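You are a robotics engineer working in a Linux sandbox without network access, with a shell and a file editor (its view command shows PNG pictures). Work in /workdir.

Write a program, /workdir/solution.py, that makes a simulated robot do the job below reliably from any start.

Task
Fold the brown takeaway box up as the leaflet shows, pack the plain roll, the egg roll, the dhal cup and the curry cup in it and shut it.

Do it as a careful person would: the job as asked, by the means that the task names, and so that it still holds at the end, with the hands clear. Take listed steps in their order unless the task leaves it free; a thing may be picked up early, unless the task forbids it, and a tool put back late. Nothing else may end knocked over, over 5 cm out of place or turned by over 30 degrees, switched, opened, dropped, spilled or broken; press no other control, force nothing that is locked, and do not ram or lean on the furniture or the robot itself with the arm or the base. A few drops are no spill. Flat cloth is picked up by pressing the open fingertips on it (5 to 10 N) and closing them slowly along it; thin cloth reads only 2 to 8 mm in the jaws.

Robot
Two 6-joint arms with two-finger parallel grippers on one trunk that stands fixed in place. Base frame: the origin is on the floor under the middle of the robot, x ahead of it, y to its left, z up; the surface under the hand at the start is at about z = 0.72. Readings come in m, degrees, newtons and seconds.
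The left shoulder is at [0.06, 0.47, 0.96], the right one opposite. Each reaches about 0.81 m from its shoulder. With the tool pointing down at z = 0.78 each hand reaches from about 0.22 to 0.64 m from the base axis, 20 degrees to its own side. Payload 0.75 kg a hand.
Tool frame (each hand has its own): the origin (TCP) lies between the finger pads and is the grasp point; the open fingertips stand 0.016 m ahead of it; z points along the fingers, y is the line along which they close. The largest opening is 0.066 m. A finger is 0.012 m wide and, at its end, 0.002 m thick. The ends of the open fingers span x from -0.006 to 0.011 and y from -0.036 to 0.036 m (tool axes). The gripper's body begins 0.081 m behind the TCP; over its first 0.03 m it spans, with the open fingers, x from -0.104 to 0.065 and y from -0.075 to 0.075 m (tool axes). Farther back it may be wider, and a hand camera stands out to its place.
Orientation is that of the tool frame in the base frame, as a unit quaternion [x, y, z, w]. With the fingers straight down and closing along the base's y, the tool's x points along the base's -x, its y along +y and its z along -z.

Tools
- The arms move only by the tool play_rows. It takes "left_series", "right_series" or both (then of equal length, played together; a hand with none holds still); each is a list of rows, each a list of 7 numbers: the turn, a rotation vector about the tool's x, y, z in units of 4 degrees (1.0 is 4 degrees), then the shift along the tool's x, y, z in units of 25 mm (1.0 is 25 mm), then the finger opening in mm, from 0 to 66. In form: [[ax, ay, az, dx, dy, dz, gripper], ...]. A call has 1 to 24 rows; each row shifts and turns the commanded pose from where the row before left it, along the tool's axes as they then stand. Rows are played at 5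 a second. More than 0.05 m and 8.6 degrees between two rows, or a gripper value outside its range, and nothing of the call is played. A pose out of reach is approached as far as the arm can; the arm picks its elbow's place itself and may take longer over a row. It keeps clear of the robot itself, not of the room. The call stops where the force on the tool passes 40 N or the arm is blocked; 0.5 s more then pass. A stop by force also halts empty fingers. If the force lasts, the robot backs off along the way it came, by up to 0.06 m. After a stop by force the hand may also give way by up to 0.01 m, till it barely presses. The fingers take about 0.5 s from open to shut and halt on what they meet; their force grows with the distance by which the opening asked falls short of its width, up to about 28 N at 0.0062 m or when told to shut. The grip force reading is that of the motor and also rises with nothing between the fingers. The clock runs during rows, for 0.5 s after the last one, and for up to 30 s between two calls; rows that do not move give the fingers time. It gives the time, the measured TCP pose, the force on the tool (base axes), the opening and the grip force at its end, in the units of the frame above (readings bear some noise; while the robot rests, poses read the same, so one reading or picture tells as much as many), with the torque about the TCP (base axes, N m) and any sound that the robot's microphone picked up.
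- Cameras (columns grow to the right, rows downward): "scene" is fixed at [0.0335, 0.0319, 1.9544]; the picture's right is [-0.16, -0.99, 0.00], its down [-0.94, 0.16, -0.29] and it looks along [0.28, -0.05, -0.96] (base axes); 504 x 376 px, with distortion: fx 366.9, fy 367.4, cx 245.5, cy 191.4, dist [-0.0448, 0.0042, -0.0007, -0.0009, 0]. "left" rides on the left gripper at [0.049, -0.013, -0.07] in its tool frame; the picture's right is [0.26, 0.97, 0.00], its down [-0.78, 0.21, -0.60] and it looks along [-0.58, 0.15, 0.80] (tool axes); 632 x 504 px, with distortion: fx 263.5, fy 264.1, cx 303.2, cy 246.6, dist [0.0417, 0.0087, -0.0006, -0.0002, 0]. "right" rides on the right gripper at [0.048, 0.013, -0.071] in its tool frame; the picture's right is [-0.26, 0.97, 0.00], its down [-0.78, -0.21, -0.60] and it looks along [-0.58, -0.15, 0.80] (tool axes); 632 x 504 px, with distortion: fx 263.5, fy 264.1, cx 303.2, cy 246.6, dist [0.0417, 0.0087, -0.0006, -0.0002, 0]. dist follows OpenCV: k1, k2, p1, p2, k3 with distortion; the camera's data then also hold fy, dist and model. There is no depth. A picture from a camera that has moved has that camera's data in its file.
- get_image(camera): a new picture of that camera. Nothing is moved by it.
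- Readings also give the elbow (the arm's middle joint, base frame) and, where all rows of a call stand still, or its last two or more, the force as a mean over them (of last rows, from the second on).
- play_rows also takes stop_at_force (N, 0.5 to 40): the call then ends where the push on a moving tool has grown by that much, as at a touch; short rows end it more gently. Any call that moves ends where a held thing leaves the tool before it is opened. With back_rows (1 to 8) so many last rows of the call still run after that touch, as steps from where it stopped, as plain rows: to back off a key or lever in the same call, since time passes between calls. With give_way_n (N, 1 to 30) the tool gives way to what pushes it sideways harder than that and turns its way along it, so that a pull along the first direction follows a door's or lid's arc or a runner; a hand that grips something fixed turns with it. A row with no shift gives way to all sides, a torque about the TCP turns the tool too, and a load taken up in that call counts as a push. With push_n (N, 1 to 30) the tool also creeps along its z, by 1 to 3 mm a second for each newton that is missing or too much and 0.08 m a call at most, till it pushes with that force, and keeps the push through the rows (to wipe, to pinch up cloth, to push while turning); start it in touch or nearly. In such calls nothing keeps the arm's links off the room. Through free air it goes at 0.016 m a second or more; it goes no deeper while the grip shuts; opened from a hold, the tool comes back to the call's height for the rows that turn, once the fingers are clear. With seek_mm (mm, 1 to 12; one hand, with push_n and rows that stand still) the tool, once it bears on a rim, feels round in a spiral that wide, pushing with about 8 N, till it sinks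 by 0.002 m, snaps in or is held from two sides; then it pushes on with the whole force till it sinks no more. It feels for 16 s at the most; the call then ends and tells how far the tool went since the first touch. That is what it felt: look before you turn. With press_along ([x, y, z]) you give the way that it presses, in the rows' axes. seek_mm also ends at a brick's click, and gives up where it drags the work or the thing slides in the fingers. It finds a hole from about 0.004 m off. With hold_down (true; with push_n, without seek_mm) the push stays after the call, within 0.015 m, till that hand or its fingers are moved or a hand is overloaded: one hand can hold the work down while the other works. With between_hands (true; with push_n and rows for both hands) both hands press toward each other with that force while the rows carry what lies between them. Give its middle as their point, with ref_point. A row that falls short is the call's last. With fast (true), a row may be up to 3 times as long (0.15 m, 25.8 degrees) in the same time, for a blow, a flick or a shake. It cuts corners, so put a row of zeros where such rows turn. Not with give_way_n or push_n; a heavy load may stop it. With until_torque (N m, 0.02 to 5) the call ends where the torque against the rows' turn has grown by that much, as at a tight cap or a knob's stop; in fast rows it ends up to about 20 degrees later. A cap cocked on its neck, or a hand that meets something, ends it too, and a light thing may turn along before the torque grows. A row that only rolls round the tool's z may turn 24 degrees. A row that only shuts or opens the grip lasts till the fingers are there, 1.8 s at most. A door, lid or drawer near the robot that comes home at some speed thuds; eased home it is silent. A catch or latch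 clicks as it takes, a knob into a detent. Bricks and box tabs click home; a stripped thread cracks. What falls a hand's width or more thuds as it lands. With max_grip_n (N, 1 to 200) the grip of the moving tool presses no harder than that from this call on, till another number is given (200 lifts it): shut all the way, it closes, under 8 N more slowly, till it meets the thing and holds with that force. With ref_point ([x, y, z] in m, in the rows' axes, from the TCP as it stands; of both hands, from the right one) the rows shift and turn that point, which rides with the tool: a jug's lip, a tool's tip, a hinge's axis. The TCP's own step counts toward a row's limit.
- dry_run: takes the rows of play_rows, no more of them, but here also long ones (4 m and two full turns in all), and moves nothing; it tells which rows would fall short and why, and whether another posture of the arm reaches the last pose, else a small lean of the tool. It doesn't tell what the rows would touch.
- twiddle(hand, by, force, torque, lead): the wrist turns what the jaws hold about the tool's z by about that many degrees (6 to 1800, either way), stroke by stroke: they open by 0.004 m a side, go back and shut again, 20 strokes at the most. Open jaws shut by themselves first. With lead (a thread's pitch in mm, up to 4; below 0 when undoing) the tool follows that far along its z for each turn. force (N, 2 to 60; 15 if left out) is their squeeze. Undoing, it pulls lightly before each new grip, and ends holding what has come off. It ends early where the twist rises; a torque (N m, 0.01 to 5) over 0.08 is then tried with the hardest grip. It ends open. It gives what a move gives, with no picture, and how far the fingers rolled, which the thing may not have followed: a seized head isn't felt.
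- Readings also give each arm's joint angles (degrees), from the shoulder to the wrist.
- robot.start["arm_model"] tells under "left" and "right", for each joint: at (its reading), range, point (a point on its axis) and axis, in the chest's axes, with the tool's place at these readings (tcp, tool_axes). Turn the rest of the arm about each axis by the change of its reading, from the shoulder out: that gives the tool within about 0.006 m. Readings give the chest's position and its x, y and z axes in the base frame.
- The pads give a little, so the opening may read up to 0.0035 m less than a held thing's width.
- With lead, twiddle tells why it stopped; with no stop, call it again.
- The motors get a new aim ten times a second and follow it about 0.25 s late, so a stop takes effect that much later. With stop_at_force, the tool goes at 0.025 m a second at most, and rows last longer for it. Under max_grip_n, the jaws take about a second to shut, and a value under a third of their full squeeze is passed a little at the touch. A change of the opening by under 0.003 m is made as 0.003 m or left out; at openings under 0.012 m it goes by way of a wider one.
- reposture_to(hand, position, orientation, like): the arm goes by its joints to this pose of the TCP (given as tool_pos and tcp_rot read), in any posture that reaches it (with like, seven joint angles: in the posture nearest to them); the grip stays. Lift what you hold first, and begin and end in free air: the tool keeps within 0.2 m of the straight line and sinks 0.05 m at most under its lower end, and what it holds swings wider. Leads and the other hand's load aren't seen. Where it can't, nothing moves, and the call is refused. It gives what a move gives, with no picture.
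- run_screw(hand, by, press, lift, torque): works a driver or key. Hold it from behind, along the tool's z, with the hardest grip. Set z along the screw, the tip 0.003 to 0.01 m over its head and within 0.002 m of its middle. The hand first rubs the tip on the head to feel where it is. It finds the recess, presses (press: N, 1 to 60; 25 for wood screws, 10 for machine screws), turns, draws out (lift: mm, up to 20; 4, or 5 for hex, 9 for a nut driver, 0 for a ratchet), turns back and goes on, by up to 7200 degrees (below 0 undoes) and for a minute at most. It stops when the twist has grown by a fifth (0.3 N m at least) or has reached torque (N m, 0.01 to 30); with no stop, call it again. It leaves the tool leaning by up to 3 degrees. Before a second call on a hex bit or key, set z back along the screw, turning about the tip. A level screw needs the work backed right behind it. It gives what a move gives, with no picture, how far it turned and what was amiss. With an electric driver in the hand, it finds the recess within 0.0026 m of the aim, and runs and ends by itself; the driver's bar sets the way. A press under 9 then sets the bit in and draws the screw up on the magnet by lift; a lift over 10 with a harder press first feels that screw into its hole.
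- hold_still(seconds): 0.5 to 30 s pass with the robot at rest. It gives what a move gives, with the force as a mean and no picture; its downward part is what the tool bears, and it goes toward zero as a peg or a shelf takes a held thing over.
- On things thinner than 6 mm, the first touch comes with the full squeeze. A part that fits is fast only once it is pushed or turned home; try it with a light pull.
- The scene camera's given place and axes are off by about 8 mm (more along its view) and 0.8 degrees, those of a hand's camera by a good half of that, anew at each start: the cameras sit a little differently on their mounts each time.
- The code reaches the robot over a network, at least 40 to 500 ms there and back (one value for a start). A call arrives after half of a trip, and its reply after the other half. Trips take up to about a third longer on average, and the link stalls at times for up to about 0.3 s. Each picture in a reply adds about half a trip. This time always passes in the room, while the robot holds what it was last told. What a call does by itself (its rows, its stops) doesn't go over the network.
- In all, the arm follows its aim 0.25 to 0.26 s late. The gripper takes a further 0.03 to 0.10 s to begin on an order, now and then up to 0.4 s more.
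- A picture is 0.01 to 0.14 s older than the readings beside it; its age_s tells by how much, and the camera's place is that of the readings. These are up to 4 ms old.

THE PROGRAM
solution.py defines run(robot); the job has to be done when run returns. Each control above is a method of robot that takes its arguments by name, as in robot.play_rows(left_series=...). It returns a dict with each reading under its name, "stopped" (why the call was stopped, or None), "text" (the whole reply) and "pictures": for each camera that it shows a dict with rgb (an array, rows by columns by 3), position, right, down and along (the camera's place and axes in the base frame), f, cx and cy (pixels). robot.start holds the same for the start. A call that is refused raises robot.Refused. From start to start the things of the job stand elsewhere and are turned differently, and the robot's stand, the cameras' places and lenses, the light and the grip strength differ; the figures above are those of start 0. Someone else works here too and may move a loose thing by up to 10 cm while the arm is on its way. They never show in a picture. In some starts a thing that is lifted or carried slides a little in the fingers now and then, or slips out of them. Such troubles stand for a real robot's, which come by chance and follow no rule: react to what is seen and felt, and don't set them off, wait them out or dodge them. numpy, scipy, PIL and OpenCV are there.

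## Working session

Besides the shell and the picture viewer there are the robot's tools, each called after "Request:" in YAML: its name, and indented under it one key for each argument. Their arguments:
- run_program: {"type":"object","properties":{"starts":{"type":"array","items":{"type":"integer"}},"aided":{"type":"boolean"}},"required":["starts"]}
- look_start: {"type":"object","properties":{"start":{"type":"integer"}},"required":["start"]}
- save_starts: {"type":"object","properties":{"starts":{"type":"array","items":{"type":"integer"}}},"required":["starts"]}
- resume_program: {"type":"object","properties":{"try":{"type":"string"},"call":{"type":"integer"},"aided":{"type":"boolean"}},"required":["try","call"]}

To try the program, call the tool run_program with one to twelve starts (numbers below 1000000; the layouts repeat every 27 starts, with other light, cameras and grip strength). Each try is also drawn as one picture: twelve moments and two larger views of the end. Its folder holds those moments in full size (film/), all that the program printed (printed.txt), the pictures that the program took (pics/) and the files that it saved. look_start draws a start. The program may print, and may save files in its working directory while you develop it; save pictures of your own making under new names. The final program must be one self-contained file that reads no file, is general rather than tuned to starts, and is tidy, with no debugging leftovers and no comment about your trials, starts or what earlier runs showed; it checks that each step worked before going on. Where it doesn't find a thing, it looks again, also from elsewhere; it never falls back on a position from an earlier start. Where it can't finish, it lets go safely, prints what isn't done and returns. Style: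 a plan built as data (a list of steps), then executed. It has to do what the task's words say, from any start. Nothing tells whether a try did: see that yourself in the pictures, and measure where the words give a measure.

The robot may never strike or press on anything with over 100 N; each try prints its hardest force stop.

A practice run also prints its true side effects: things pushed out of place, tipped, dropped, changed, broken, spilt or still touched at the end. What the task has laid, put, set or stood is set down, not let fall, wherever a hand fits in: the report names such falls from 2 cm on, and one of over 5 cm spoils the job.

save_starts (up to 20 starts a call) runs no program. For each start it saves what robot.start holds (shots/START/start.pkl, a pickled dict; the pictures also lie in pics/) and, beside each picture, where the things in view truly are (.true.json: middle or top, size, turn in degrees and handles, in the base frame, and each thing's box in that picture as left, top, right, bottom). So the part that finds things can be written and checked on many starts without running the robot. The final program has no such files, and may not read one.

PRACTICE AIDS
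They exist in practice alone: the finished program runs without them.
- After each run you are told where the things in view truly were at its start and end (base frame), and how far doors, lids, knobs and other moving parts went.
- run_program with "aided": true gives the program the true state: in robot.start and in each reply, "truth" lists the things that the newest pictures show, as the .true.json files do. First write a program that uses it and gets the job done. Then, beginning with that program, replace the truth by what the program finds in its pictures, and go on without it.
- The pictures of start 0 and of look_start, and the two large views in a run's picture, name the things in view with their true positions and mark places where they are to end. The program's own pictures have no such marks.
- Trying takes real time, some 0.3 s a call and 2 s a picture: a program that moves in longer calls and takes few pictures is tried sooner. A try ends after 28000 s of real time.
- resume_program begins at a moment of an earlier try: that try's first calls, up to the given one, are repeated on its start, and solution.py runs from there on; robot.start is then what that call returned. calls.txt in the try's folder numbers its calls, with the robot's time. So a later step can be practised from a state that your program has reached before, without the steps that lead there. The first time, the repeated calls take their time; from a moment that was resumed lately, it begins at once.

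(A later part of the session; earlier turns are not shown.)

```bash
cd /workdir; ls; wc -l src/*.py bot1.py t6.py
```

```text
an1.pkl
an1.py
an2.py
an3.py
an4.py
an5.py
bot0.py
bot1.py
dev.py
fitfinger.py
last.sh
lib0.py
mk.py
montage.py
mounts.pkl
pics
pics.py
r_state.py
res.py
runs
shots
solution.py
src
start0
t1.py
t2.py
t3.py
t4.py
t5.py
t6.py
t7.py
t8.py
trk0.py
v
  118 src/a_base.py
   69 src/b_kin.py
   55 src/c_blank.py
   96 src/d_track.py
  127 src/e_world.py
   89 bot1.py
   25 t6.py
  579 total
```

```bash
cd /workdir; cat src/a_base.py src/b_kin.py src/c_blank.py
```

```text
import cv2
import numpy as np
from scipy.spatial.transform import Rotation

HANDS = ("left", "right")
UP = np.array([0.0, 0.0, 1.0])


# ---------------------------------------------------------------- frames

def unit(v):
    v = np.asarray(v, float)
    return v / np.linalg.norm(v, axis=-1, keepdims=True)


def rotation(vector):
    return cv2.Rodrigues(np.asarray(vector, float))[0]


def turn(axis, degrees):
    return rotation(unit(axis) * np.radians(degrees))


def turn_vector(R):
    return Rotation.from_matrix(R).as_rotvec()


def frame(R=None, p=(0, 0, 0)):
    T = np.eye(4)
    if R is not None:
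        T[:3, :3] = R
    T[:3, 3] = p
    return T


def inverse(T):
    return frame(T[:3, :3].T, -T[:3, :3].T @ T[:3, 3])


def apply(T, points):
    return np.asarray(points, float) @ T[:3, :3].T + T[:3, 3]


def about(point, axis, degrees):
    """The motion that turns about a line."""
    R = turn(axis, degrees)
    return frame(R, np.asarray(point, float) - R @ np.asarray(point, float))


def nudge(six):
    """A small motion from a shift and a rotation vector."""
    return frame(rotation(six[3:6]), six[:3])


def gap(A, B):
    """Shift and rotation vector from frame A to frame B, in A's axes."""
    D = inverse(A) @ B
    return np.r_[D[:3, 3], turn_vector(D[:3, :3])]


def on_table(x, y, yaw, z=0.0):
    return frame(turn(UP, yaw), (x, y, z))


def yaw_of(T):
    return float(np.degrees(np.arctan2(T[1, 0], T[0, 0])))


# ---------------------------------------------------------------- pictures

class Picture:
    def __init__(self, data):
        self.rgb = np.asarray(data["rgb"])[:, :, :3].astype(np.float32)
        self.height, self.width = self.rgb.shape[:2]
        self.f = np.array([data["f"], data.get("fy", data["f"])], float)
        self.centre = np.array([data["cx"], data["cy"]], float)
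        self.dist = np.asarray(data.get("dist", np.zeros(5)), float)
        u, _, vt = np.linalg.svd(np.c_[data["right"], data["down"], data["along"]])
        self.pose = frame(u @ vt, data["position"])
        soft = cv2.GaussianBlur(self.rgb, (0, 0), 0.8)
        self.grey = soft.mean(axis=2)
        self.warmth = (soft[..., 0] - soft[..., 2]) / (soft[..., 0] + soft[..., 2] + 40)

    def project(self, points):
        """Pixels of points that are given in the camera's frame."""
        depth = np.maximum(points[..., 2], 1e-3)
        x, y = np.clip(points[..., 0] / depth, -3, 3), np.clip(points[..., 1] / depth, -3, 3)
        k1, k2, p1, p2 = self.dist[:4]
        r2 = x * x + y * y
        s = 1 + k1 * r2 + k2 * r2 * r2
        return np.stack([x * s + 2 * p1 * x * y + p2 * (r2 + 2 * x * x),
                         y * s + p1 * (r2 + 2 * y * y) + 2 * p2 * x * y], -1) * self.f + self.centre

    def rays(self, pixels):
        """Directions, in the camera's frame, in which pixels look."""
        K = np.array([[self.f[0], 0, self.centre[0]], [0, self.f[1], self.centre[1]], [0, 0, 1]])
        flat = cv2.undistortPoints(np.asarray(pixels, float).reshape(-1, 1, 2), K, self.dist)[:, 0]
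        return np.c_[flat, np.ones(len(flat))]

    def inside(self, pixels, margin=2):
        return ((pixels[..., 0] > margin) & (pixels[..., 0] < self.width - 1 - margin)
                & (pixels[..., 1] > margin) & (pixels[..., 1] < self.height - 1 - margin))


def sample(image, pixels):
    pixels = np.asarray(pixels, np.float32)
    flat = pixels.reshape(-1, pixels.shape[-2], 2)
    values = cv2.remap(image, flat[..., 0], flat[..., 1], cv2.INTER_LINEAR, borderMode=cv2.BORDER_REPLICATE)
    return values.reshape(pixels.shape[:-1] + image.shape[2:])


def peak(scores, steps):
    """Place and height of the highest score of each row, between the samples."""
    rows = np.arange(len(scores))
    k = np.clip(scores.argmax(axis=1), 1, scores.shape[1] - 2)
    a, b, c = scores[rows, k - 1], scores[rows, k], scores[rows, k + 1]
    shift = np.clip(0.5 * (a - c) / np.minimum(a - 2 * b + c, -1e-9), -1, 1)
    return steps[k] + shift * (steps[1] - steps[0]), b


# ---------------------------------------------------------------- the arms' geometry

SHOULDERS = {"left": np.array([0.06, 0.47, 0.96]), "right": np.array([0.06, -0.47, 0.96])}
UPPER_ARM, FOREARM, HAND_LENGTH = np.array([0.06, 0.0, 0.3]), 0.3, 0.2
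JOINT_RANGES = np.radians([[-175, 175], [-104, 70], [2, 178], [-175, 175], [-105, 126], [-175, 175]])
HAND_TO_TOOL = np.array([[0.0, 0, 1], [0, 1, 0], [-1, 0, 0]])
X_AXIS, Y_AXIS = np.eye(3)[:2]


def joints_of(reading, hand):
    """The six joint angles in radians, counted alike for both arms."""
    q = np.radians(np.delete(reading[hand + "_joint angles"], 2))
    return q * ([-1, 1, 1, -1, 1, -1] if hand == "left" else 1)


def links(hand, q):
    """The tool's frame, and a point and the direction of each joint's axis."""
    steps = [(SHOULDERS[hand], UP, q[0]), (np.zeros(3), Y_AXIS, q[1]), (UPPER_ARM, Y_AXIS, q[2] - np.pi / 2),
             (FOREARM * X_AXIS, X_AXIS, q[3]), (np.zeros(3), Y_AXIS, q[4]), (np.zeros(3), X_AXIS, q[5])]
    R, p, points, axes = np.eye(3), np.zeros(3), [], []
    for offset, axis, angle in steps:
        p = p + R @ offset
        points.append(p)
        axes.append(R @ axis)
        R = R @ rotation(axis * angle)
    return frame(R @ HAND_TO_TOOL, p + R[:, 0] * HAND_LENGTH), np.array(points), np.array(axes)


def jacobian(hand, q):
    T, points, axes = links(hand, q)
    return np.vstack([np.cross(axes, T[:3, 3] - points).T, axes.T])


def solve_joints(hand, T, near):
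    """The joint angles for a tool frame that lie nearest to those given, or None beyond the reach."""
    wrist = T[:3, 3] - HAND_LENGTH * T[:3, 2] - SHOULDERS[hand]
    out, upper = np.hypot(wrist[0], wrist[1]), np.linalg.norm(UPPER_ARM)
    span = np.hypot(out, wrist[2])
    if not 0.05 < span < upper + FOREARM - 1e-4:
        return None
    at_shoulder = np.arccos((upper ** 2 + span ** 2 - FOREARM ** 2) / (2 * upper * span))
    at_elbow = np.arccos((upper ** 2 + FOREARM ** 2 - span ** 2) / (2 * upper * FOREARM))
    lean = np.arctan2(UPPER_ARM[0], UPPER_ARM[2])
    swing = np.arctan2(wrist[1], wrist[0])
    shoulder = np.pi / 2 - np.arctan2(wrist[2], out) - at_shoulder - lean
    elbow = np.pi - at_elbow + lean
    W = (rotation(UP * swing) @ rotation(Y_AXIS * (shoulder + elbow - np.pi / 2))).T @ T[:3, :3] @ HAND_TO_TOOL.T
    options = []
    for sign in (1, -1):
        q = np.array([swing, shoulder, elbow, np.arctan2(sign * W[1, 0], -sign * W[2, 0]),
                      sign * np.arccos(np.clip(W[0, 0], -1, 1)), np.arctan2(sign * W[0, 1], sign * W[0, 2])])
        options.append(near + (q - near + np.pi) % (2 * np.pi) - np.pi)
    return min(options, key=lambda q: np.abs(q - near).sum())


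def joint_room(q):
    """Degrees left to the nearest joint limit."""
    if q is None:
        return -180.0
    return float(np.degrees(np.minimum(q - JOINT_RANGES[:, 0], JOINT_RANGES[:, 1] - q).min()))


def tool_axes(along, across):
    """The tool's axes from the direction of the fingers and, roughly, that of its y."""
    z = unit(along)
    y = unit(np.asarray(across, float) - z * (z @ across))
    return np.c_[np.cross(y, z), y, z]


# ---------------------------------------------------------------- the box

# The box's frame lies in the middle of its floor, halfway through the card: x toward the right side,
# y toward the lid, z up. Outlines are those of the flat blank, in mm, anticlockwise, each beginning
# with its crease.
CARD = 0.003
HALF_WIDTH, HALF_DEPTH, WALL = 0.0965, 0.0815, 0.0533


def mirrored(outline):
    return [(-x, y) for x, y in outline[1::-1] + outline[:1:-1]]


SIDE = [(96.5, 81.5), (96.5, -81.5), (100, -78.2), (148, -78.2), (149.8, -78.2), (149.8, 78.2), (148, 78.2), (100, 78.2)]
FRONT_EAR = [(148, -78.2), (99.7, -78.2), (99.7, -137), (138, -137), (148, -119)]
BACK_EAR = [(99.7, 78.2), (148, 78.2), (148, 119), (138, 137), (99.7, 137)]
WING = [(92, 280), (92, 141), (106, 146), (116, 153.5), (124, 163), (131, 175), (137, 189), (137, 263)]
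PANELS = {
    "floor": (None, [(-96.5, -81.5), (96.5, -81.5), (96.5, 81.5), (-96.5, 81.5)]),
    "right side": ("floor", SIDE),
    "left side": ("floor", mirrored(SIDE)),
    "right front ear": ("right side", FRONT_EAR),
    "left front ear": ("left side", mirrored(FRONT_EAR)),
    "right back ear": ("right side", BACK_EAR),
    "left back ear": ("left side", mirrored(BACK_EAR)),
    "front wall": ("floor", [(98, -81.5), (-98, -81.5), (-98, -134.8), (98, -134.8)]),
    "wall top": ("front wall", [(94, -134.8), (-94, -134.8), (-94, -141.5), (94, -141.5)]),
    "inner wall": ("wall top", [(94, -141.5), (-94, -141.5), (-92, -191.5), (-70, -191.5), (-69, -194), (-37, -194),
                                (-36, -191.5), (36, -191.5), (37, -194), (69, -194), (70, -191.5), (92, -191.5)]),
    "back wall": ("floor", [(-98, 81.5), (98, 81.5), (98, 134.8), (-98, 134.8)]),
    "lid": ("back wall", [(-92, 134.8), (92, 134.8), (92, 287.6), (-92, 287.6)]),
    "right lid wing": ("lid", WING),
    "left lid wing": ("lid", mirrored(WING)),
    "lid flap": ("lid", [(-87, 287.6), (87, 287.6), (75, 332), (-75, 332)]),
}
OUTLINES = {name: np.c_[np.array(outline) / 1000, np.zeros(len(outline))] for name, (_, outline) in PANELS.items()}
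CREASES = list(PANELS)[1:]
SLOTS = [np.array([(x0, -72.8, 0), (x1, -72.8, 0), (x1, -77.2, 0), (x0, -77.2, 0)]) / 1000
         for x0, x1 in ((34.7, 71.3), (-71.3, -34.7))]


def crease(name):
    """A point of a panel's crease and the axis about which it folds up, on the flat blank."""
    a, b = OUTLINES[name][:2]
    return (a + b) / 2, unit(b - a)


def panel_frames(angles):
    """For each panel, the motion from the flat blank to where it is at these fold angles."""
    frames = {"floor": np.eye(4)}
    for name in CREASES:
        frames[name] = frames[PANELS[name][0]] @ about(*crease(name), angles.get(name, 0.0))
    return frames
```

```bash
cd /workdir; cat src/d_track.py src/e_world.py
```

```text
# ---------------------------------------------------------------- the fingers in a hand's own picture

TIP = np.array([0.0038, 0.0, 0.016])  # middle of the fingertips' ends in the tool's frame
MOUNT_DOUBT = np.r_[0.003, 0.003, 0.0055, np.radians([0.3, 0.3, 0.3])]


def finger_edges(opening):
    """Points on the fingers' outline as their own camera sees it, and the outline's direction there."""
    points, ways = [], []
    for side in (-1, 1):
        corners = np.array([(-0.0168, 0.004, -0.03), (-0.0012, -0.0001, 0.016), (0.0088, -0.0001, 0.016),
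                            (0.0088, 0.0014, 0.016), (0.0137, 0.0117, -0.008)])
        corners[:, 1] = side * (corners[:, 1] + opening / 2)
        for a, b, shares in ((0, 1, np.linspace(0.05, 0.95, 14)), (1, 2, np.linspace(0.2, 0.8, 6)),
                             (3, 4, np.linspace(0.1, 0.95, 10))):
            points += [corners[a] + (corners[b] - corners[a]) * share for share in shares]
            ways += [unit(corners[b] - corners[a]) * side] * len(shares)
    return np.array(points), np.array(ways)


def find_mount(picture, mount, opening):
    """The camera's true frame on the tool, from the open fingers, and the misfit in pixels."""
    points, ways = finger_edges(opening)
    six = np.zeros(6)

    def pixels(six, points=points):
        return picture.project(apply(inverse(mount @ nudge(six)), points))

    for reach in (40, 25, 10, 4, 3):
        at = pixels(six)
        across = unit(pixels(six, points + ways * 1e-4) - at)[:, ::-1] * (1, -1)
        steps = np.arange(-reach, reach + 0.1, 0.5)
        shade = sample(np.minimum(picture.grey, 100) if reach > 5 else picture.grey,
                       at[:, None] + across[:, None] * steps[:, None])
        offset, strength = peak(np.gradient(shade, axis=1), steps)
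        found = at + across * offset[:, None]
        for _ in range(3):
            miss = ((pixels(six) - found) * across).sum(axis=1)
            J = np.stack([((pixels(six + step) - pixels(six)) * across).sum(axis=1) / 1e-6
                          for step in np.eye(6) * 1e-6], axis=1)
            weight = (strength > 3) / (1 + (5 * miss / reach) ** 2) / (0.75 if reach < 5 else 12)
            six = six - np.linalg.solve(J.T @ (J * weight[:, None]) + np.diag(MOUNT_DOUBT ** -2),
                                        J.T @ (weight * miss) + six / MOUNT_DOUBT ** 2)
    return mount @ nudge(six), float(np.mean(np.minimum(np.abs(miss), 3)))


# ---------------------------------------------------------------- the box in a picture

def edge_samples(spacing=0.005):
    """Points along the blank's free edges: panel, place, direction of the edge and the way out of the card."""
    names = list(PANELS)
    rows = []
    for index, name in enumerate(names):
        loops = [OUTLINES[name]] + (SLOTS if name == "floor" else [])
        for loop in loops:
            for a, b in zip(loop, np.roll(loop, -1, axis=0)):
                length = np.linalg.norm(b - a)
                if length < 0.008:
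                    continue
                way = (b - a) / length
                count = int(round(length / spacing))
                for share in (np.arange(count) + 0.5) / count:
                    rows.append([index, *(a + (b - a) * share), *way, way[1], -way[0], 0.0])
    rows = np.array(rows)
    beyond = rows[:, 1:3] + rows[:, 7:9] * 0.004
    free = ~np.any([covers(name, beyond) for name in names], axis=0)
    return rows[free, 0].astype(int), rows[free, 1:4], rows[free, 4:7], rows[free, 7:10]


def covers(name, points):
    """Which points of the flat blank lie on this panel."""
    def within(loop):
        a, b = loop[:, None, :2], np.roll(loop, -1, axis=0)[:, None, :2]
        spans = (a[..., 1] > points[:, 1]) != (b[..., 1] > points[:, 1])
        rise = np.where(b[..., 1] == a[..., 1], 1, b[..., 1] - a[..., 1])
        cross = a[..., 0] + (points[:, 1] - a[..., 1]) * (b[..., 0] - a[..., 0]) / rise
        return (spans & (points[:, 0] < cross)).sum(axis=0) % 2 == 1
    on = within(OUTLINES[name])
    return on & ~within(SLOTS[0]) & ~within(SLOTS[1]) if name == "floor" else on


def first_hit(frames, eye, rays):
    """For rays from the eye, in the box's frame: how many of their lengths away the card is, and which panel."""
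    depth, which = np.full(len(rays), np.inf), np.full(len(rays), -1)
    for index, name in enumerate(PANELS):
        back = inverse(frames[name])
        origin, ways = apply(back, eye), rays @ back[:3, :3].T
        t = -origin[2] / np.where(np.abs(ways[:, 2]) < 1e-9, 1e-9, ways[:, 2])
        hit = (t > 0) & (t < depth) & covers(name, origin[:2] + ways[:, :2] * t[:, None])
        depth[hit], which[hit] = t[hit], index
    return depth, which


EDGE_PANEL, EDGE_POINT, EDGE_WAY, EDGE_OUT = edge_samples()


# ---------------------------------------------------------------- what is believed about the arms and the box

TABLE = 0.72
OFFSETS = {"left": slice(0, 6), "right": slice(6, 12), "scene": slice(12, 18)}
BOX, FOLDS, UNKNOWNS = slice(18, 24), slice(24, 24 + len(CREASES)), 24 + len(CREASES)
HANGS_ON = np.zeros((len(PANELS), len(CREASES)))
for _k, _name in enumerate(CREASES):
    HANGS_ON[_k + 1] = HANGS_ON[list(PANELS).index(PANELS[_name][0])]
    HANGS_ON[_k + 1, _k] = 1


class Belief:
    """A Kalman filter over the joints' true offsets, the scene camera's, the box's place and its fold angles."""

    def __init__(self):
        self.x = np.zeros(UNKNOWNS)
        joints = np.radians([2.0, 1.0, 1.0, 3.5, 2.5, 3.0])
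        self.P = np.diag(np.r_[joints, joints, 0.006, 0.006, 0.01, np.radians([0.7] * 3),
                               0.02, 0.02, 0.001, 0.002, 0.002, 0.1, [0.002] * len(CREASES)] ** 2)
        self.mounts = {}

    def box(self, x=None):
        six = (self.x if x is None else x)[BOX]
        return frame(rotation(UP * six[5]) @ rotation([six[3], six[4], 0]), six[:3] + UP * (TABLE + CARD / 2))

    def angles(self, x=None):
        return dict(zip(CREASES, np.degrees((self.x if x is None else x)[FOLDS])))

    def forget(self, index, value, doubt):
        self.P[index, :] = self.P[:, index] = 0
        self.x[index], self.P[index, index] = value, doubt ** 2

    def place_box(self, T, shift=0.01, degrees=3.0):
        for k, value, doubt in ((0, T[0, 3], shift), (1, T[1, 3], shift), (5, np.radians(yaw_of(T)), np.radians(degrees))):
            self.forget(BOX.start + k, value, doubt)

    def unsettle(self, shift=0.005, degrees=2.0):
        for k, doubt in ((0, shift), (1, shift), (5, np.radians(degrees))):
            self.P[BOX.start + k, BOX.start + k] += doubt ** 2

    def expect(self, name, degrees, doubt=10.0):
        self.forget(FOLDS.start + CREASES.index(name), np.radians(degrees), np.radians(doubt))

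    def tool(self, hand, q, x=None):
        return links(hand, q + (self.x if x is None else x)[OFFSETS[hand]])[0]

    def eye(self, camera, picture, q, x=None):
        x = self.x if x is None else x
        if camera == "scene":
            return picture.pose @ nudge(x[OFFSETS[camera]])
        return self.tool(camera, q, x) @ self.mounts[camera]

    def see_box(self, camera, picture, q=None, reaches=(30, 20, 10, 5, 3, 3), show=None):
        """Fits the box's outline to a picture. Returns the share of the outline that matches."""
        jitter = np.r_[[0.0007] * 3, [0.002] * 3] * (0.1 if camera == "scene" else 1)
        prior = np.zeros((UNKNOWNS + 6, UNKNOWNS + 6))
        prior[:UNKNOWNS, :UNKNOWNS] = np.linalg.inv(self.P)
        prior[UNKNOWNS:, UNKNOWNS:] = np.diag(jitter ** -2.0)
        x0 = np.r_[self.x, np.zeros(6)]
        x = x0.copy()
        rigid = np.r_[OFFSETS[camera], BOX, UNKNOWNS:UNKNOWNS + 6]
        dark = cv2.dilate((cv2.blur(picture.grey, (5, 5)) < 50).astype(np.uint8), np.ones((7, 7), np.uint8)).astype(np.float32)
        blurred = cv2.GaussianBlur(picture.warmth, (0, 0), 1.5)

        def view(x):
            return inverse(self.eye(camera, picture, q, x) @ nudge(x[UNKNOWNS:])) @ self.box(x)

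        def posed(x):
            frames = panel_frames(self.angles(x))
            return frames, np.array([frames[name] for name in PANELS])[EDGE_PANEL]

        for reach in reaches:
            V, (frames, F) = view(x), posed(x)
            eye = inverse(V)[:3, 3]
            way, out = (np.einsum("nij,nj->ni", F[:, :3, :3], v) for v in (EDGE_WAY, EDGE_OUT))
            middle = np.einsum("nij,nj->ni", F[:, :3, :3], EDGE_POINT) + F[:, :3, 3]
            aside = unit(np.cross(way, middle - eye))
            aside *= np.sign((aside * out).sum(axis=1))[:, None]
            flat = EDGE_POINT + UP * (np.sign((F[:, :3, 2] * aside).sum(axis=1)) * CARD / 2)[:, None]
            points = np.einsum("nij,nj->ni", F[:, :3, :3], flat) + F[:, :3, 3]
            at = picture.project(apply(V, points))
            across = unit(picture.project(apply(V, points + way * 1e-4)) - at + 1e-12)[:, ::-1] * (1, -1)
            across *= np.sign(((picture.project(apply(V, points + aside * 1e-4)) - at) * across).sum(axis=1))[:, None]
            distance = np.linalg.norm(points - eye, axis=1)
            use = (apply(V, points)[:, 2] > 0.03) & picture.inside(at, 4)
            use &= first_hit(frames, eye, points + aside * (distance * 0.006)[:, None] - eye)[1] < 0
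            use &= (EDGE_PANEL != 0) | (reach < 6)
            steps = np.arange(-reach, reach + 0.1, 0.5)
            line = at[:, None] + across[:, None] * steps[:, None]
            hidden = sample(dark, line) > 0.01
            score = -np.gradient(sample(blurred if reach > 6 else picture.warmth, line), axis=1)
            offset, strength = peak(score * ~hidden * picture.inside(line) * np.exp(-0.5 * (steps / reach) ** 2), steps)
            use &= ~hidden[:, len(steps) // 2]
            expected = int(use.sum())
            use &= strength > 0.004
            if use.sum() < 10:
                return 0.0
            found, across, flat, panel = (at + across * offset[:, None])[use], across[use], flat[use], EDGE_PANEL[use]
            for _ in range(3):
                V, (frames, F) = view(x), posed(x)
                points = np.einsum("nij,nj->ni", F[use, :3, :3], flat) + F[use, :3, 3]
                seen = apply(V, points)
                at = picture.project(seen)
                miss = ((at - found) * across).sum(axis=1)
                slope = np.stack([((picture.project(seen + step) - at) * across).sum(axis=1) / 1e-6
                                  for step in np.eye(3) * 1e-6], axis=1)
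                J = np.zeros((len(miss), len(x)))
                for k in rigid:
                    J[:, k] = ((apply(view(x + 1e-6 * (np.arange(len(x)) == k)), points) - seen) * slope).sum(axis=1) / 1e-6
                for k, name in enumerate(CREASES):
                    pivot, axis = crease(name)
                    swing = np.cross(frames[name][:3, :3] @ axis, points - apply(frames[name], pivot))
                    J[:, FOLDS.start + k] = (swing @ V[:3, :3].T * slope).sum(axis=1) * HANGS_ON[panel, k]
                scale = max(0.6, reach / 5)
                weight = 1 / (1 + (miss / scale) ** 2) / scale ** 2 / 4
                H = J.T @ (J * weight[:, None]) + prior
                x = x - np.linalg.solve(H, J.T @ (weight * miss) + prior @ (x - x0))
        if show:
            im = cv2.resize(picture.rgb[:, :, ::-1].astype(np.uint8), None, fx=2, fy=2, interpolation=cv2.INTER_CUBIC)
            for a, e in zip(at, miss):
                cv2.circle(im, tuple(np.round(a * 2 + .5).astype(int)), 2, (0, 200, 0) if abs(e) < 1 else (0, 0, 255), -1)
            cv2.imwrite(show, im)
        self.x, self.P = x[:UNKNOWNS], np.linalg.inv(H)[:UNKNOWNS, :UNKNOWNS]
        self.last_jitter = x[UNKNOWNS:]
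        return float((np.abs(miss) < 1.2).sum() / expected)
```

```bash
cd /workdir; cat bot1.py t6.py; cat mk.py res.py last.sh pics.py dev.py
```

```text
import pickle, builtins
def print(*a, **k):
    with open('out.txt', 'a') as f: builtins.print(*a, file=f, **k)
np.set_printoptions(precision=4, suppress=True, linewidth=200)
DOWN = tool_axes(-UP, Y_AXIS)
FRICTION = np.radians([0.35, 0.62, 0.48, 0.25, 0.25, 0.35]); SAG = np.radians([0, 0.35, -0.25, 0, 0, 0])
STIFF = np.array([90, 300, 220, 30, 75, 15.])
def between(A, B, s):
    return frame(A[:3, :3] @ rotation(turn_vector(A[:3, :3].T @ B[:3, :3]) * s), A[:3, 3] + (B[:3, 3] - A[:3, 3]) * s)
def line(A, B, step=0.03, ang=7.0):
    g = gap(A, B); n = max(1, int(np.ceil(max(np.linalg.norm(g[:3]) / step, np.degrees(np.linalg.norm(g[3:])) / ang))))
    return [between(A, B, (k + 1) / n) for k in range(n)]
def true_box(truth):
    b = [t for t in truth if t['name'] == 'brown takeaway box'][0]
    return on_table(*b['centre'][:2], b['yaw'], 0.7215)
def short(n): return ''.join(w[0] for w in n.split()).upper() if n != 'lid' else 'lid'
def tstate(truth):
    s = ' '.join(f"{short(t['name'][19:])}={t['now']:.0f}" for t in truth or [] if 'now' in t and t['name'].startswith('brown') and abs(t['now']) >= 0.5)
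    for t in truth or []:
        if t['name'] == 'brown takeaway box': s += f" box={t['centre']},{t['yaw']},tilt{t['tilt']}"
    return s
class Bot:
    def __init__(s, robot):
        s.r = robot; s.last = robot.start; s.log = []; s.w = Belief(); s.truth = robot.start.get('truth')
        s.cmd = {h: links(h, s.q(h))[0] for h in HANDS}
        s.aim = {h: s.q(h) for h in HANDS}
        s.way = {h: np.zeros(6) for h in HANDS}
        s.grip = {h: s.last[h + '_width'] * 1000 for h in HANDS}
        for h in HANDS:
            if h in robot.start['pictures']:
                pic = Picture(robot.start['pictures'][h])
                s.w.mounts[h] = find_mount(pic, inverse(s.cmd[h]) @ pic.pose, s.last[h + '_width'])[0]
    def q(s, h): return joints_of(s.last, h)
    def T(s, h): return s.w.tool(h, s.q(h))
    def A(s, h): return s.w.tool(h, s.aim[h])
    def note(s, kind, r, **kw):
        s.log.append(dict(kind=kind, cmd=dict(s.cmd), aim=dict(s.aim), x=s.w.x.copy(), P=s.w.P.copy(), mounts=dict(s.w.mounts), r={k: v for k, v in r.items() if k != 'pictures'}, **kw))
    def save(s): pickle.dump(s.log, open('log.pkl', 'wb'))
    def look(s, cam, tag='', fit=True):
        r = s.r.get_image(camera=cam); s.truth = r.get('truth'); pic = Picture(r['pictures'][cam]); q = s.q(cam) if cam != 'scene' else None
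        s.note('pic', r, cam=cam, pic=r['pictures'][cam], q=q, tag=tag, last={k: v for k, v in s.last.items() if k != 'pictures'})
        m = s.w.see_box(cam, pic, q) if fit else 0
        print(f'  #{len(s.log)} look', cam, tag, 'match %.2f' % m, 'box', s.w.x[BOX][:2], np.degrees(s.w.x[BOX][5]).round(1), ' '.join(f'{short(k)}={v:.0f}' for k, v in s.w.angles().items() if abs(v) > 1), '| TRUE', tstate(s.truth))
        return pic
    def play(s, h, poses, grips=None, tag='', quiet=False, force=None, at=TIP, **kw):
        grips = [s.grip[h]] * len(poses) if grips is None else (list(grips) if np.ndim(grips) else [grips] * len(poses))
        dq = s.w.x[OFFSETS[h]]; plan = []; q = s.aim[h]; way = s.way[h]
        forces = np.broadcast_to(np.zeros(3) if force is None else force, (len(poses), 3))
        for T, F in zip(poses, forces):
            qt = solve_joints(h, T, q + dq)
            if qt is None or joint_room(qt - dq) < 1.2: print('OUT OF REACH', h, T[:3, 3], None if qt is None else np.degrees(qt)); s.save(); raise RuntimeError('reach')
            way = np.clip(way + (qt - dq - q) / np.radians(0.1), -1, 1); q = qt - dq
            load = jacobian(h, qt).T @ np.r_[F, np.cross(T[:3, :3] @ at, F)] / STIFF
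            plan.append((q, way, links(h, q - SAG + FRICTION * way + load)[0]))
        fine = []; A = s.cmd[h]
        for (q, way, T), g in zip(plan, grips):
            fine += [((q, way, C), g) for C in line(A, T, 0.048, 8.4)]; A = T
        plan, grips = zip(*fine)
        for k in range(0, len(plan), 24):
            rows = []; A = s.cmd[h]
            for (q, way, T), g in zip(plan[k:k + 24], grips[k:k + 24]):
                d = gap(A, T); rows.append([float(x) for x in (*np.degrees(d[3:]) / 4, *d[:3] / 0.025, g)]); A = T
            s.last = s.r.play_rows(**{h + '_series': rows}, **kw); s.cmd[h] = A; s.grip[h] = g; s.aim[h] = q; s.way[h] = way
            s.note('move', s.last, hand=h); s.truth = s.last.get('truth', s.truth)
            extra = [l for l in s.last['text'].split('\n') if not l.startswith(('left_', 'right_', 'chest', 't:', 'stop', 'left joints', 'right joints'))]
            if extra or s.last['stopped']: print('   >>', s.last['stopped'], extra)
            if s.last['stopped']: s.aim[h] = s.q(h); s.cmd[h] = links(h, s.q(h))[0]; s.way[h] = np.zeros(6); break
        if not quiet: s.say(h, tag)
    def say(s, h, tag=''):
        Bi = inverse(s.w.box()); M = Bi @ s.T(h); A = Bi @ s.A(h)
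        print(f'#{len(s.log)}', tag, h[0], 'aim', (apply(A, TIP) * 1000).round(1), 'err', ((apply(M, TIP) - apply(A, TIP)) * 1000).round(1), np.degrees(turn_vector(M[:3, :3] @ A[:3, :3].T)).round(1), 'F', (Bi[:3, :3] @ s.last[h + '_force']).round(1), 'w', s.last[h + '_width'], s.last[h + '_gripper_force'], tstate(s.truth))
    def go(s, h, T, g=None, step=0.03, ang=7.0, **kw): s.play(h, line(s.A(h), T, step, ang), g, **kw)
def tip_at(R, p, local=TIP): return frame(R, np.asarray(p, float) - R @ local)
def ang(b,n):
    a=[t['now'] for t in b.truth if t['name'].endswith('box '+n)]
    return a[0] if a else np.nan
def leaning(hand,p,deg,across=None):
    out=unit((p-SHOULDERS[hand])*[1,1,0]); along=out*np.sin(np.radians(deg))-UP*np.cos(np.radians(deg))
    return tool_axes(along,np.cross(UP,out) if across is None else across)
def resume(robot, run, n):
    """Bot state as it was after log entry n of an earlier run."""
    log = pickle.loads(RESUME); e = log[-1]
    st = robot.start; pics = st.get('pictures'); st['pictures'] = {}
    if 'left_width' not in st: st.update([x for x in log if x['kind'] == 'move'][-1]['r'])
    b = Bot(robot); b.cmd = dict(e['cmd']); b.aim = dict(e['aim']); b.w.x = e['x'].copy(); b.w.P = e['P'].copy(); b.w.mounts = dict(e['mounts'])
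    b.log = [dict(kind='old')] * n
    return b
def run(robot):
    b=Bot(robot); h='left'; w=b.w
    w.place_box(true_box(b.truth),0.001,0.4)
    b.look(h)
    B=w.box()
    R=tool_axes(-UP,X_AXIS)   # +y finger toward +x of the box
    b.go(h,B@tip_at(R,[0.1,0,0.10]),quiet=True); b.look(h)
    b.go(h,B@tip_at(R,[0.122,0,0.03]),quiet=True); b.look(h)
    def rep(t):
        Bt=true_box(b.truth); M=inverse(Bt)@b.T(h); g=b.last['left_width']
        print('   t',t,'RS',ang(b,'right side'),'w',g,b.last['left_gripper_force'],'A',(1000*apply(M,TIP+[0,-g/2,0]))[::2].round(1),'B',(1000*apply(M,TIP+[0,g/2,0]))[::2].round(1),'F',(Bt[:3,:3].T@b.last['left_force']).round(1),'Ty',(Bt[:3,:3].T@b.last['left_wrist_torque'])[1].round(2))
    for P,sq in ((30,14),(30,14),(32,19)):
        B=w.box()
        def A_at(t,x,z,g): return B@tip_at(turn(Y_AXIS,-t)@R,[x,0,z],TIP+[0,-g/2000,0])
        x=0.090; kw=dict(force=-P*UP,at=TIP+[0,-0.026,0],quiet=True); t0=-2
        b.go(h,A_at(t0,x,0.015,66),66,step=0.01,quiet=True)
        b.go(h,A_at(t0,x,0.002,66),step=0.004,quiet=True)
        b.play(h,[A_at(t0,x,0.001,66)]*3,66,**kw); rep('press')
        b.play(h,[A_at(t0-.5,0.0965,0.001,52)]*6,0,max_grip_n=sq,**kw); rep('closed')
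        for t in (0,4,8,12,17,22,28,35,42,49,56):
            b.play(h,[A_at(t,0.0965,0.001,52)],0,**kw); rep(t)
            if b.last['left_width']<0.04: break
        else: break
        b.go(h,B@tip_at(R,[0.122,0,0.04]),b.last['left_width']*1000,quiet=True); b.play(h,[b.A(h)]*2,66,quiet=True); w.unsettle(); b.look(h)
    b.save()
import glob,sys
def source(extra=()):
    return ''.join(open(f).read() for f in sorted(glob.glob('/workdir/src/[a-y]_*.py'))+list(extra))
if __name__=='__main__':
    open('/workdir/solution.py','w').write(source(sys.argv[1:]))
"""res.py runprefix n -> writes r_state.py holding the logged state"""
import sys,glob,pickle
d=sorted(glob.glob(f'/workdir/runs/{sys.argv[1]}*'))[0]; n=int(sys.argv[2])
log=pickle.load(open(d+'/log.pkl','rb'))[:n]
keep=[{k:v for k,v in e.items() if k!='pic'} for e in log if e['kind']!='old'][-3:]
open('/workdir/r_state.py','w').write('RESUME=%r\n'%pickle.dumps(keep))
#!/bin/bash
d=$(ls -dt /workdir/runs/* | head -1); echo $d; tr -s ' ' < $d/out.txt | sed 's/\[ /[/g' | tail -n ${1:-200}; tail -5 $d/printed.txt
"""pics.py run_dir cols scale n1 n2 ... : montage of logged pictures (rotated upright), optional crop via CROP env"""
import sys,os,glob,pickle,cv2,numpy as np
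d=sys.argv[1]
if d=='last': d=max(glob.glob('/workdir/runs/*'),key=os.path.getmtime)
elif not os.path.exists(d): d=sorted(glob.glob(f'/workdir/runs/{d}*'))[0]
log=pickle.load(open(d+'/log.pkl','rb')); cols=int(sys.argv[2]); sc=float(sys.argv[3])
ns=[int(a) for a in sys.argv[4:]] or [k+1 for k,e in enumerate(log) if e['kind']=='pic']
ims=[]
for n in ns:
    e=log[n-1]; im=e['pic']['rgb'][:,:,::-1]
    if 'CROP' in os.environ: x0,y0,x1,y1=map(int,os.environ['CROP'].split(',')); im=im[y0:y1,x0:x1]
    if e['cam']!='scene': im=cv2.rotate(im,cv2.ROTATE_180)
    im=cv2.resize(np.ascontiguousarray(im),None,fx=sc,fy=sc,interpolation=cv2.INTER_CUBIC if sc>1 else cv2.INTER_AREA)
    cv2.putText(im,f"{n} {e['cam'][0]} {e['tag']}",(3,14),0,0.5,(0,255,255),1); ims.append(im)
h=max(i.shape[0] for i in ims); w=max(i.shape[1] for i in ims); M=np.zeros((-(-len(ims)//cols)*h,cols*w,3),np.uint8)
for k,i in enumerate(ims): M[k//cols*h:k//cols*h+i.shape[0],k%cols*w:k%cols*w+i.shape[1]]=i
cv2.imwrite('/workdir/v/a.png',M)
import json, cv2, numpy as np, pickle
from scipy.spatial.transform import Rotation as Rot
np.set_printoptions(precision=4, suppress=True, linewidth=170)
def loadpic(path):
    d=json.load(open(path.replace('.png','.json')))
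    d={k:(np.array(v,float) if isinstance(v,list) else v) for k,v in d.items()}
    d['rgb']=cv2.imread(path)[:,:,::-1].copy()
    return d
def camT(p):
    T=np.eye(4); R=np.c_[p['right'],p['down'],p['along']]
    u,_,vt=np.linalg.svd(R); T[:3,:3]=u@vt; T[:3,3]=p['position']; return T
def Kof(p): return np.array([[p['f'],0,p['cx']],[0,p['fy'],p['cy']],[0,0,1.]])
def proj(p,P,T=None):
    T=camT(p) if T is None else T
    Q=(np.asarray(P,float)-T[:3,3])@T[:3,:3]
    x,y=Q[...,0]/Q[...,2],Q[...,1]/Q[...,2]; k1,k2,p1,p2,k3=p['dist']; r2=x*x+y*y
    s=1+k1*r2+k2*r2*r2
    return np.stack([p['f']*(x*s+2*p1*x*y+p2*(r2+2*x*x))+p['cx'],p['fy']*(y*s+p1*(r2+2*y*y)+2*p2*x*y)+p['cy']],-1)
def truth(i):
    th={}
    for c in ['scene','left','right']:
        for t in json.load(open(f'/workdir/shots/{i}/pics/000_{c}.true.json'))['things']: th[t['name']]=t
    return th
def boxT(i):
    b=truth(i)['brown takeaway box']; T=np.eye(4); T[:3,:3]=Rot.from_euler('z',b['yaw'],degrees=True).as_matrix(); T[:3,3]=[*b['centre'][:2],0.72]; return T
import mk; exec(mk.source())
def pic_of(path): return Picture(loadpic(path))
def start(i): return pickle.load(open(f'/workdir/shots/{i}/start.pkl','rb'))
```

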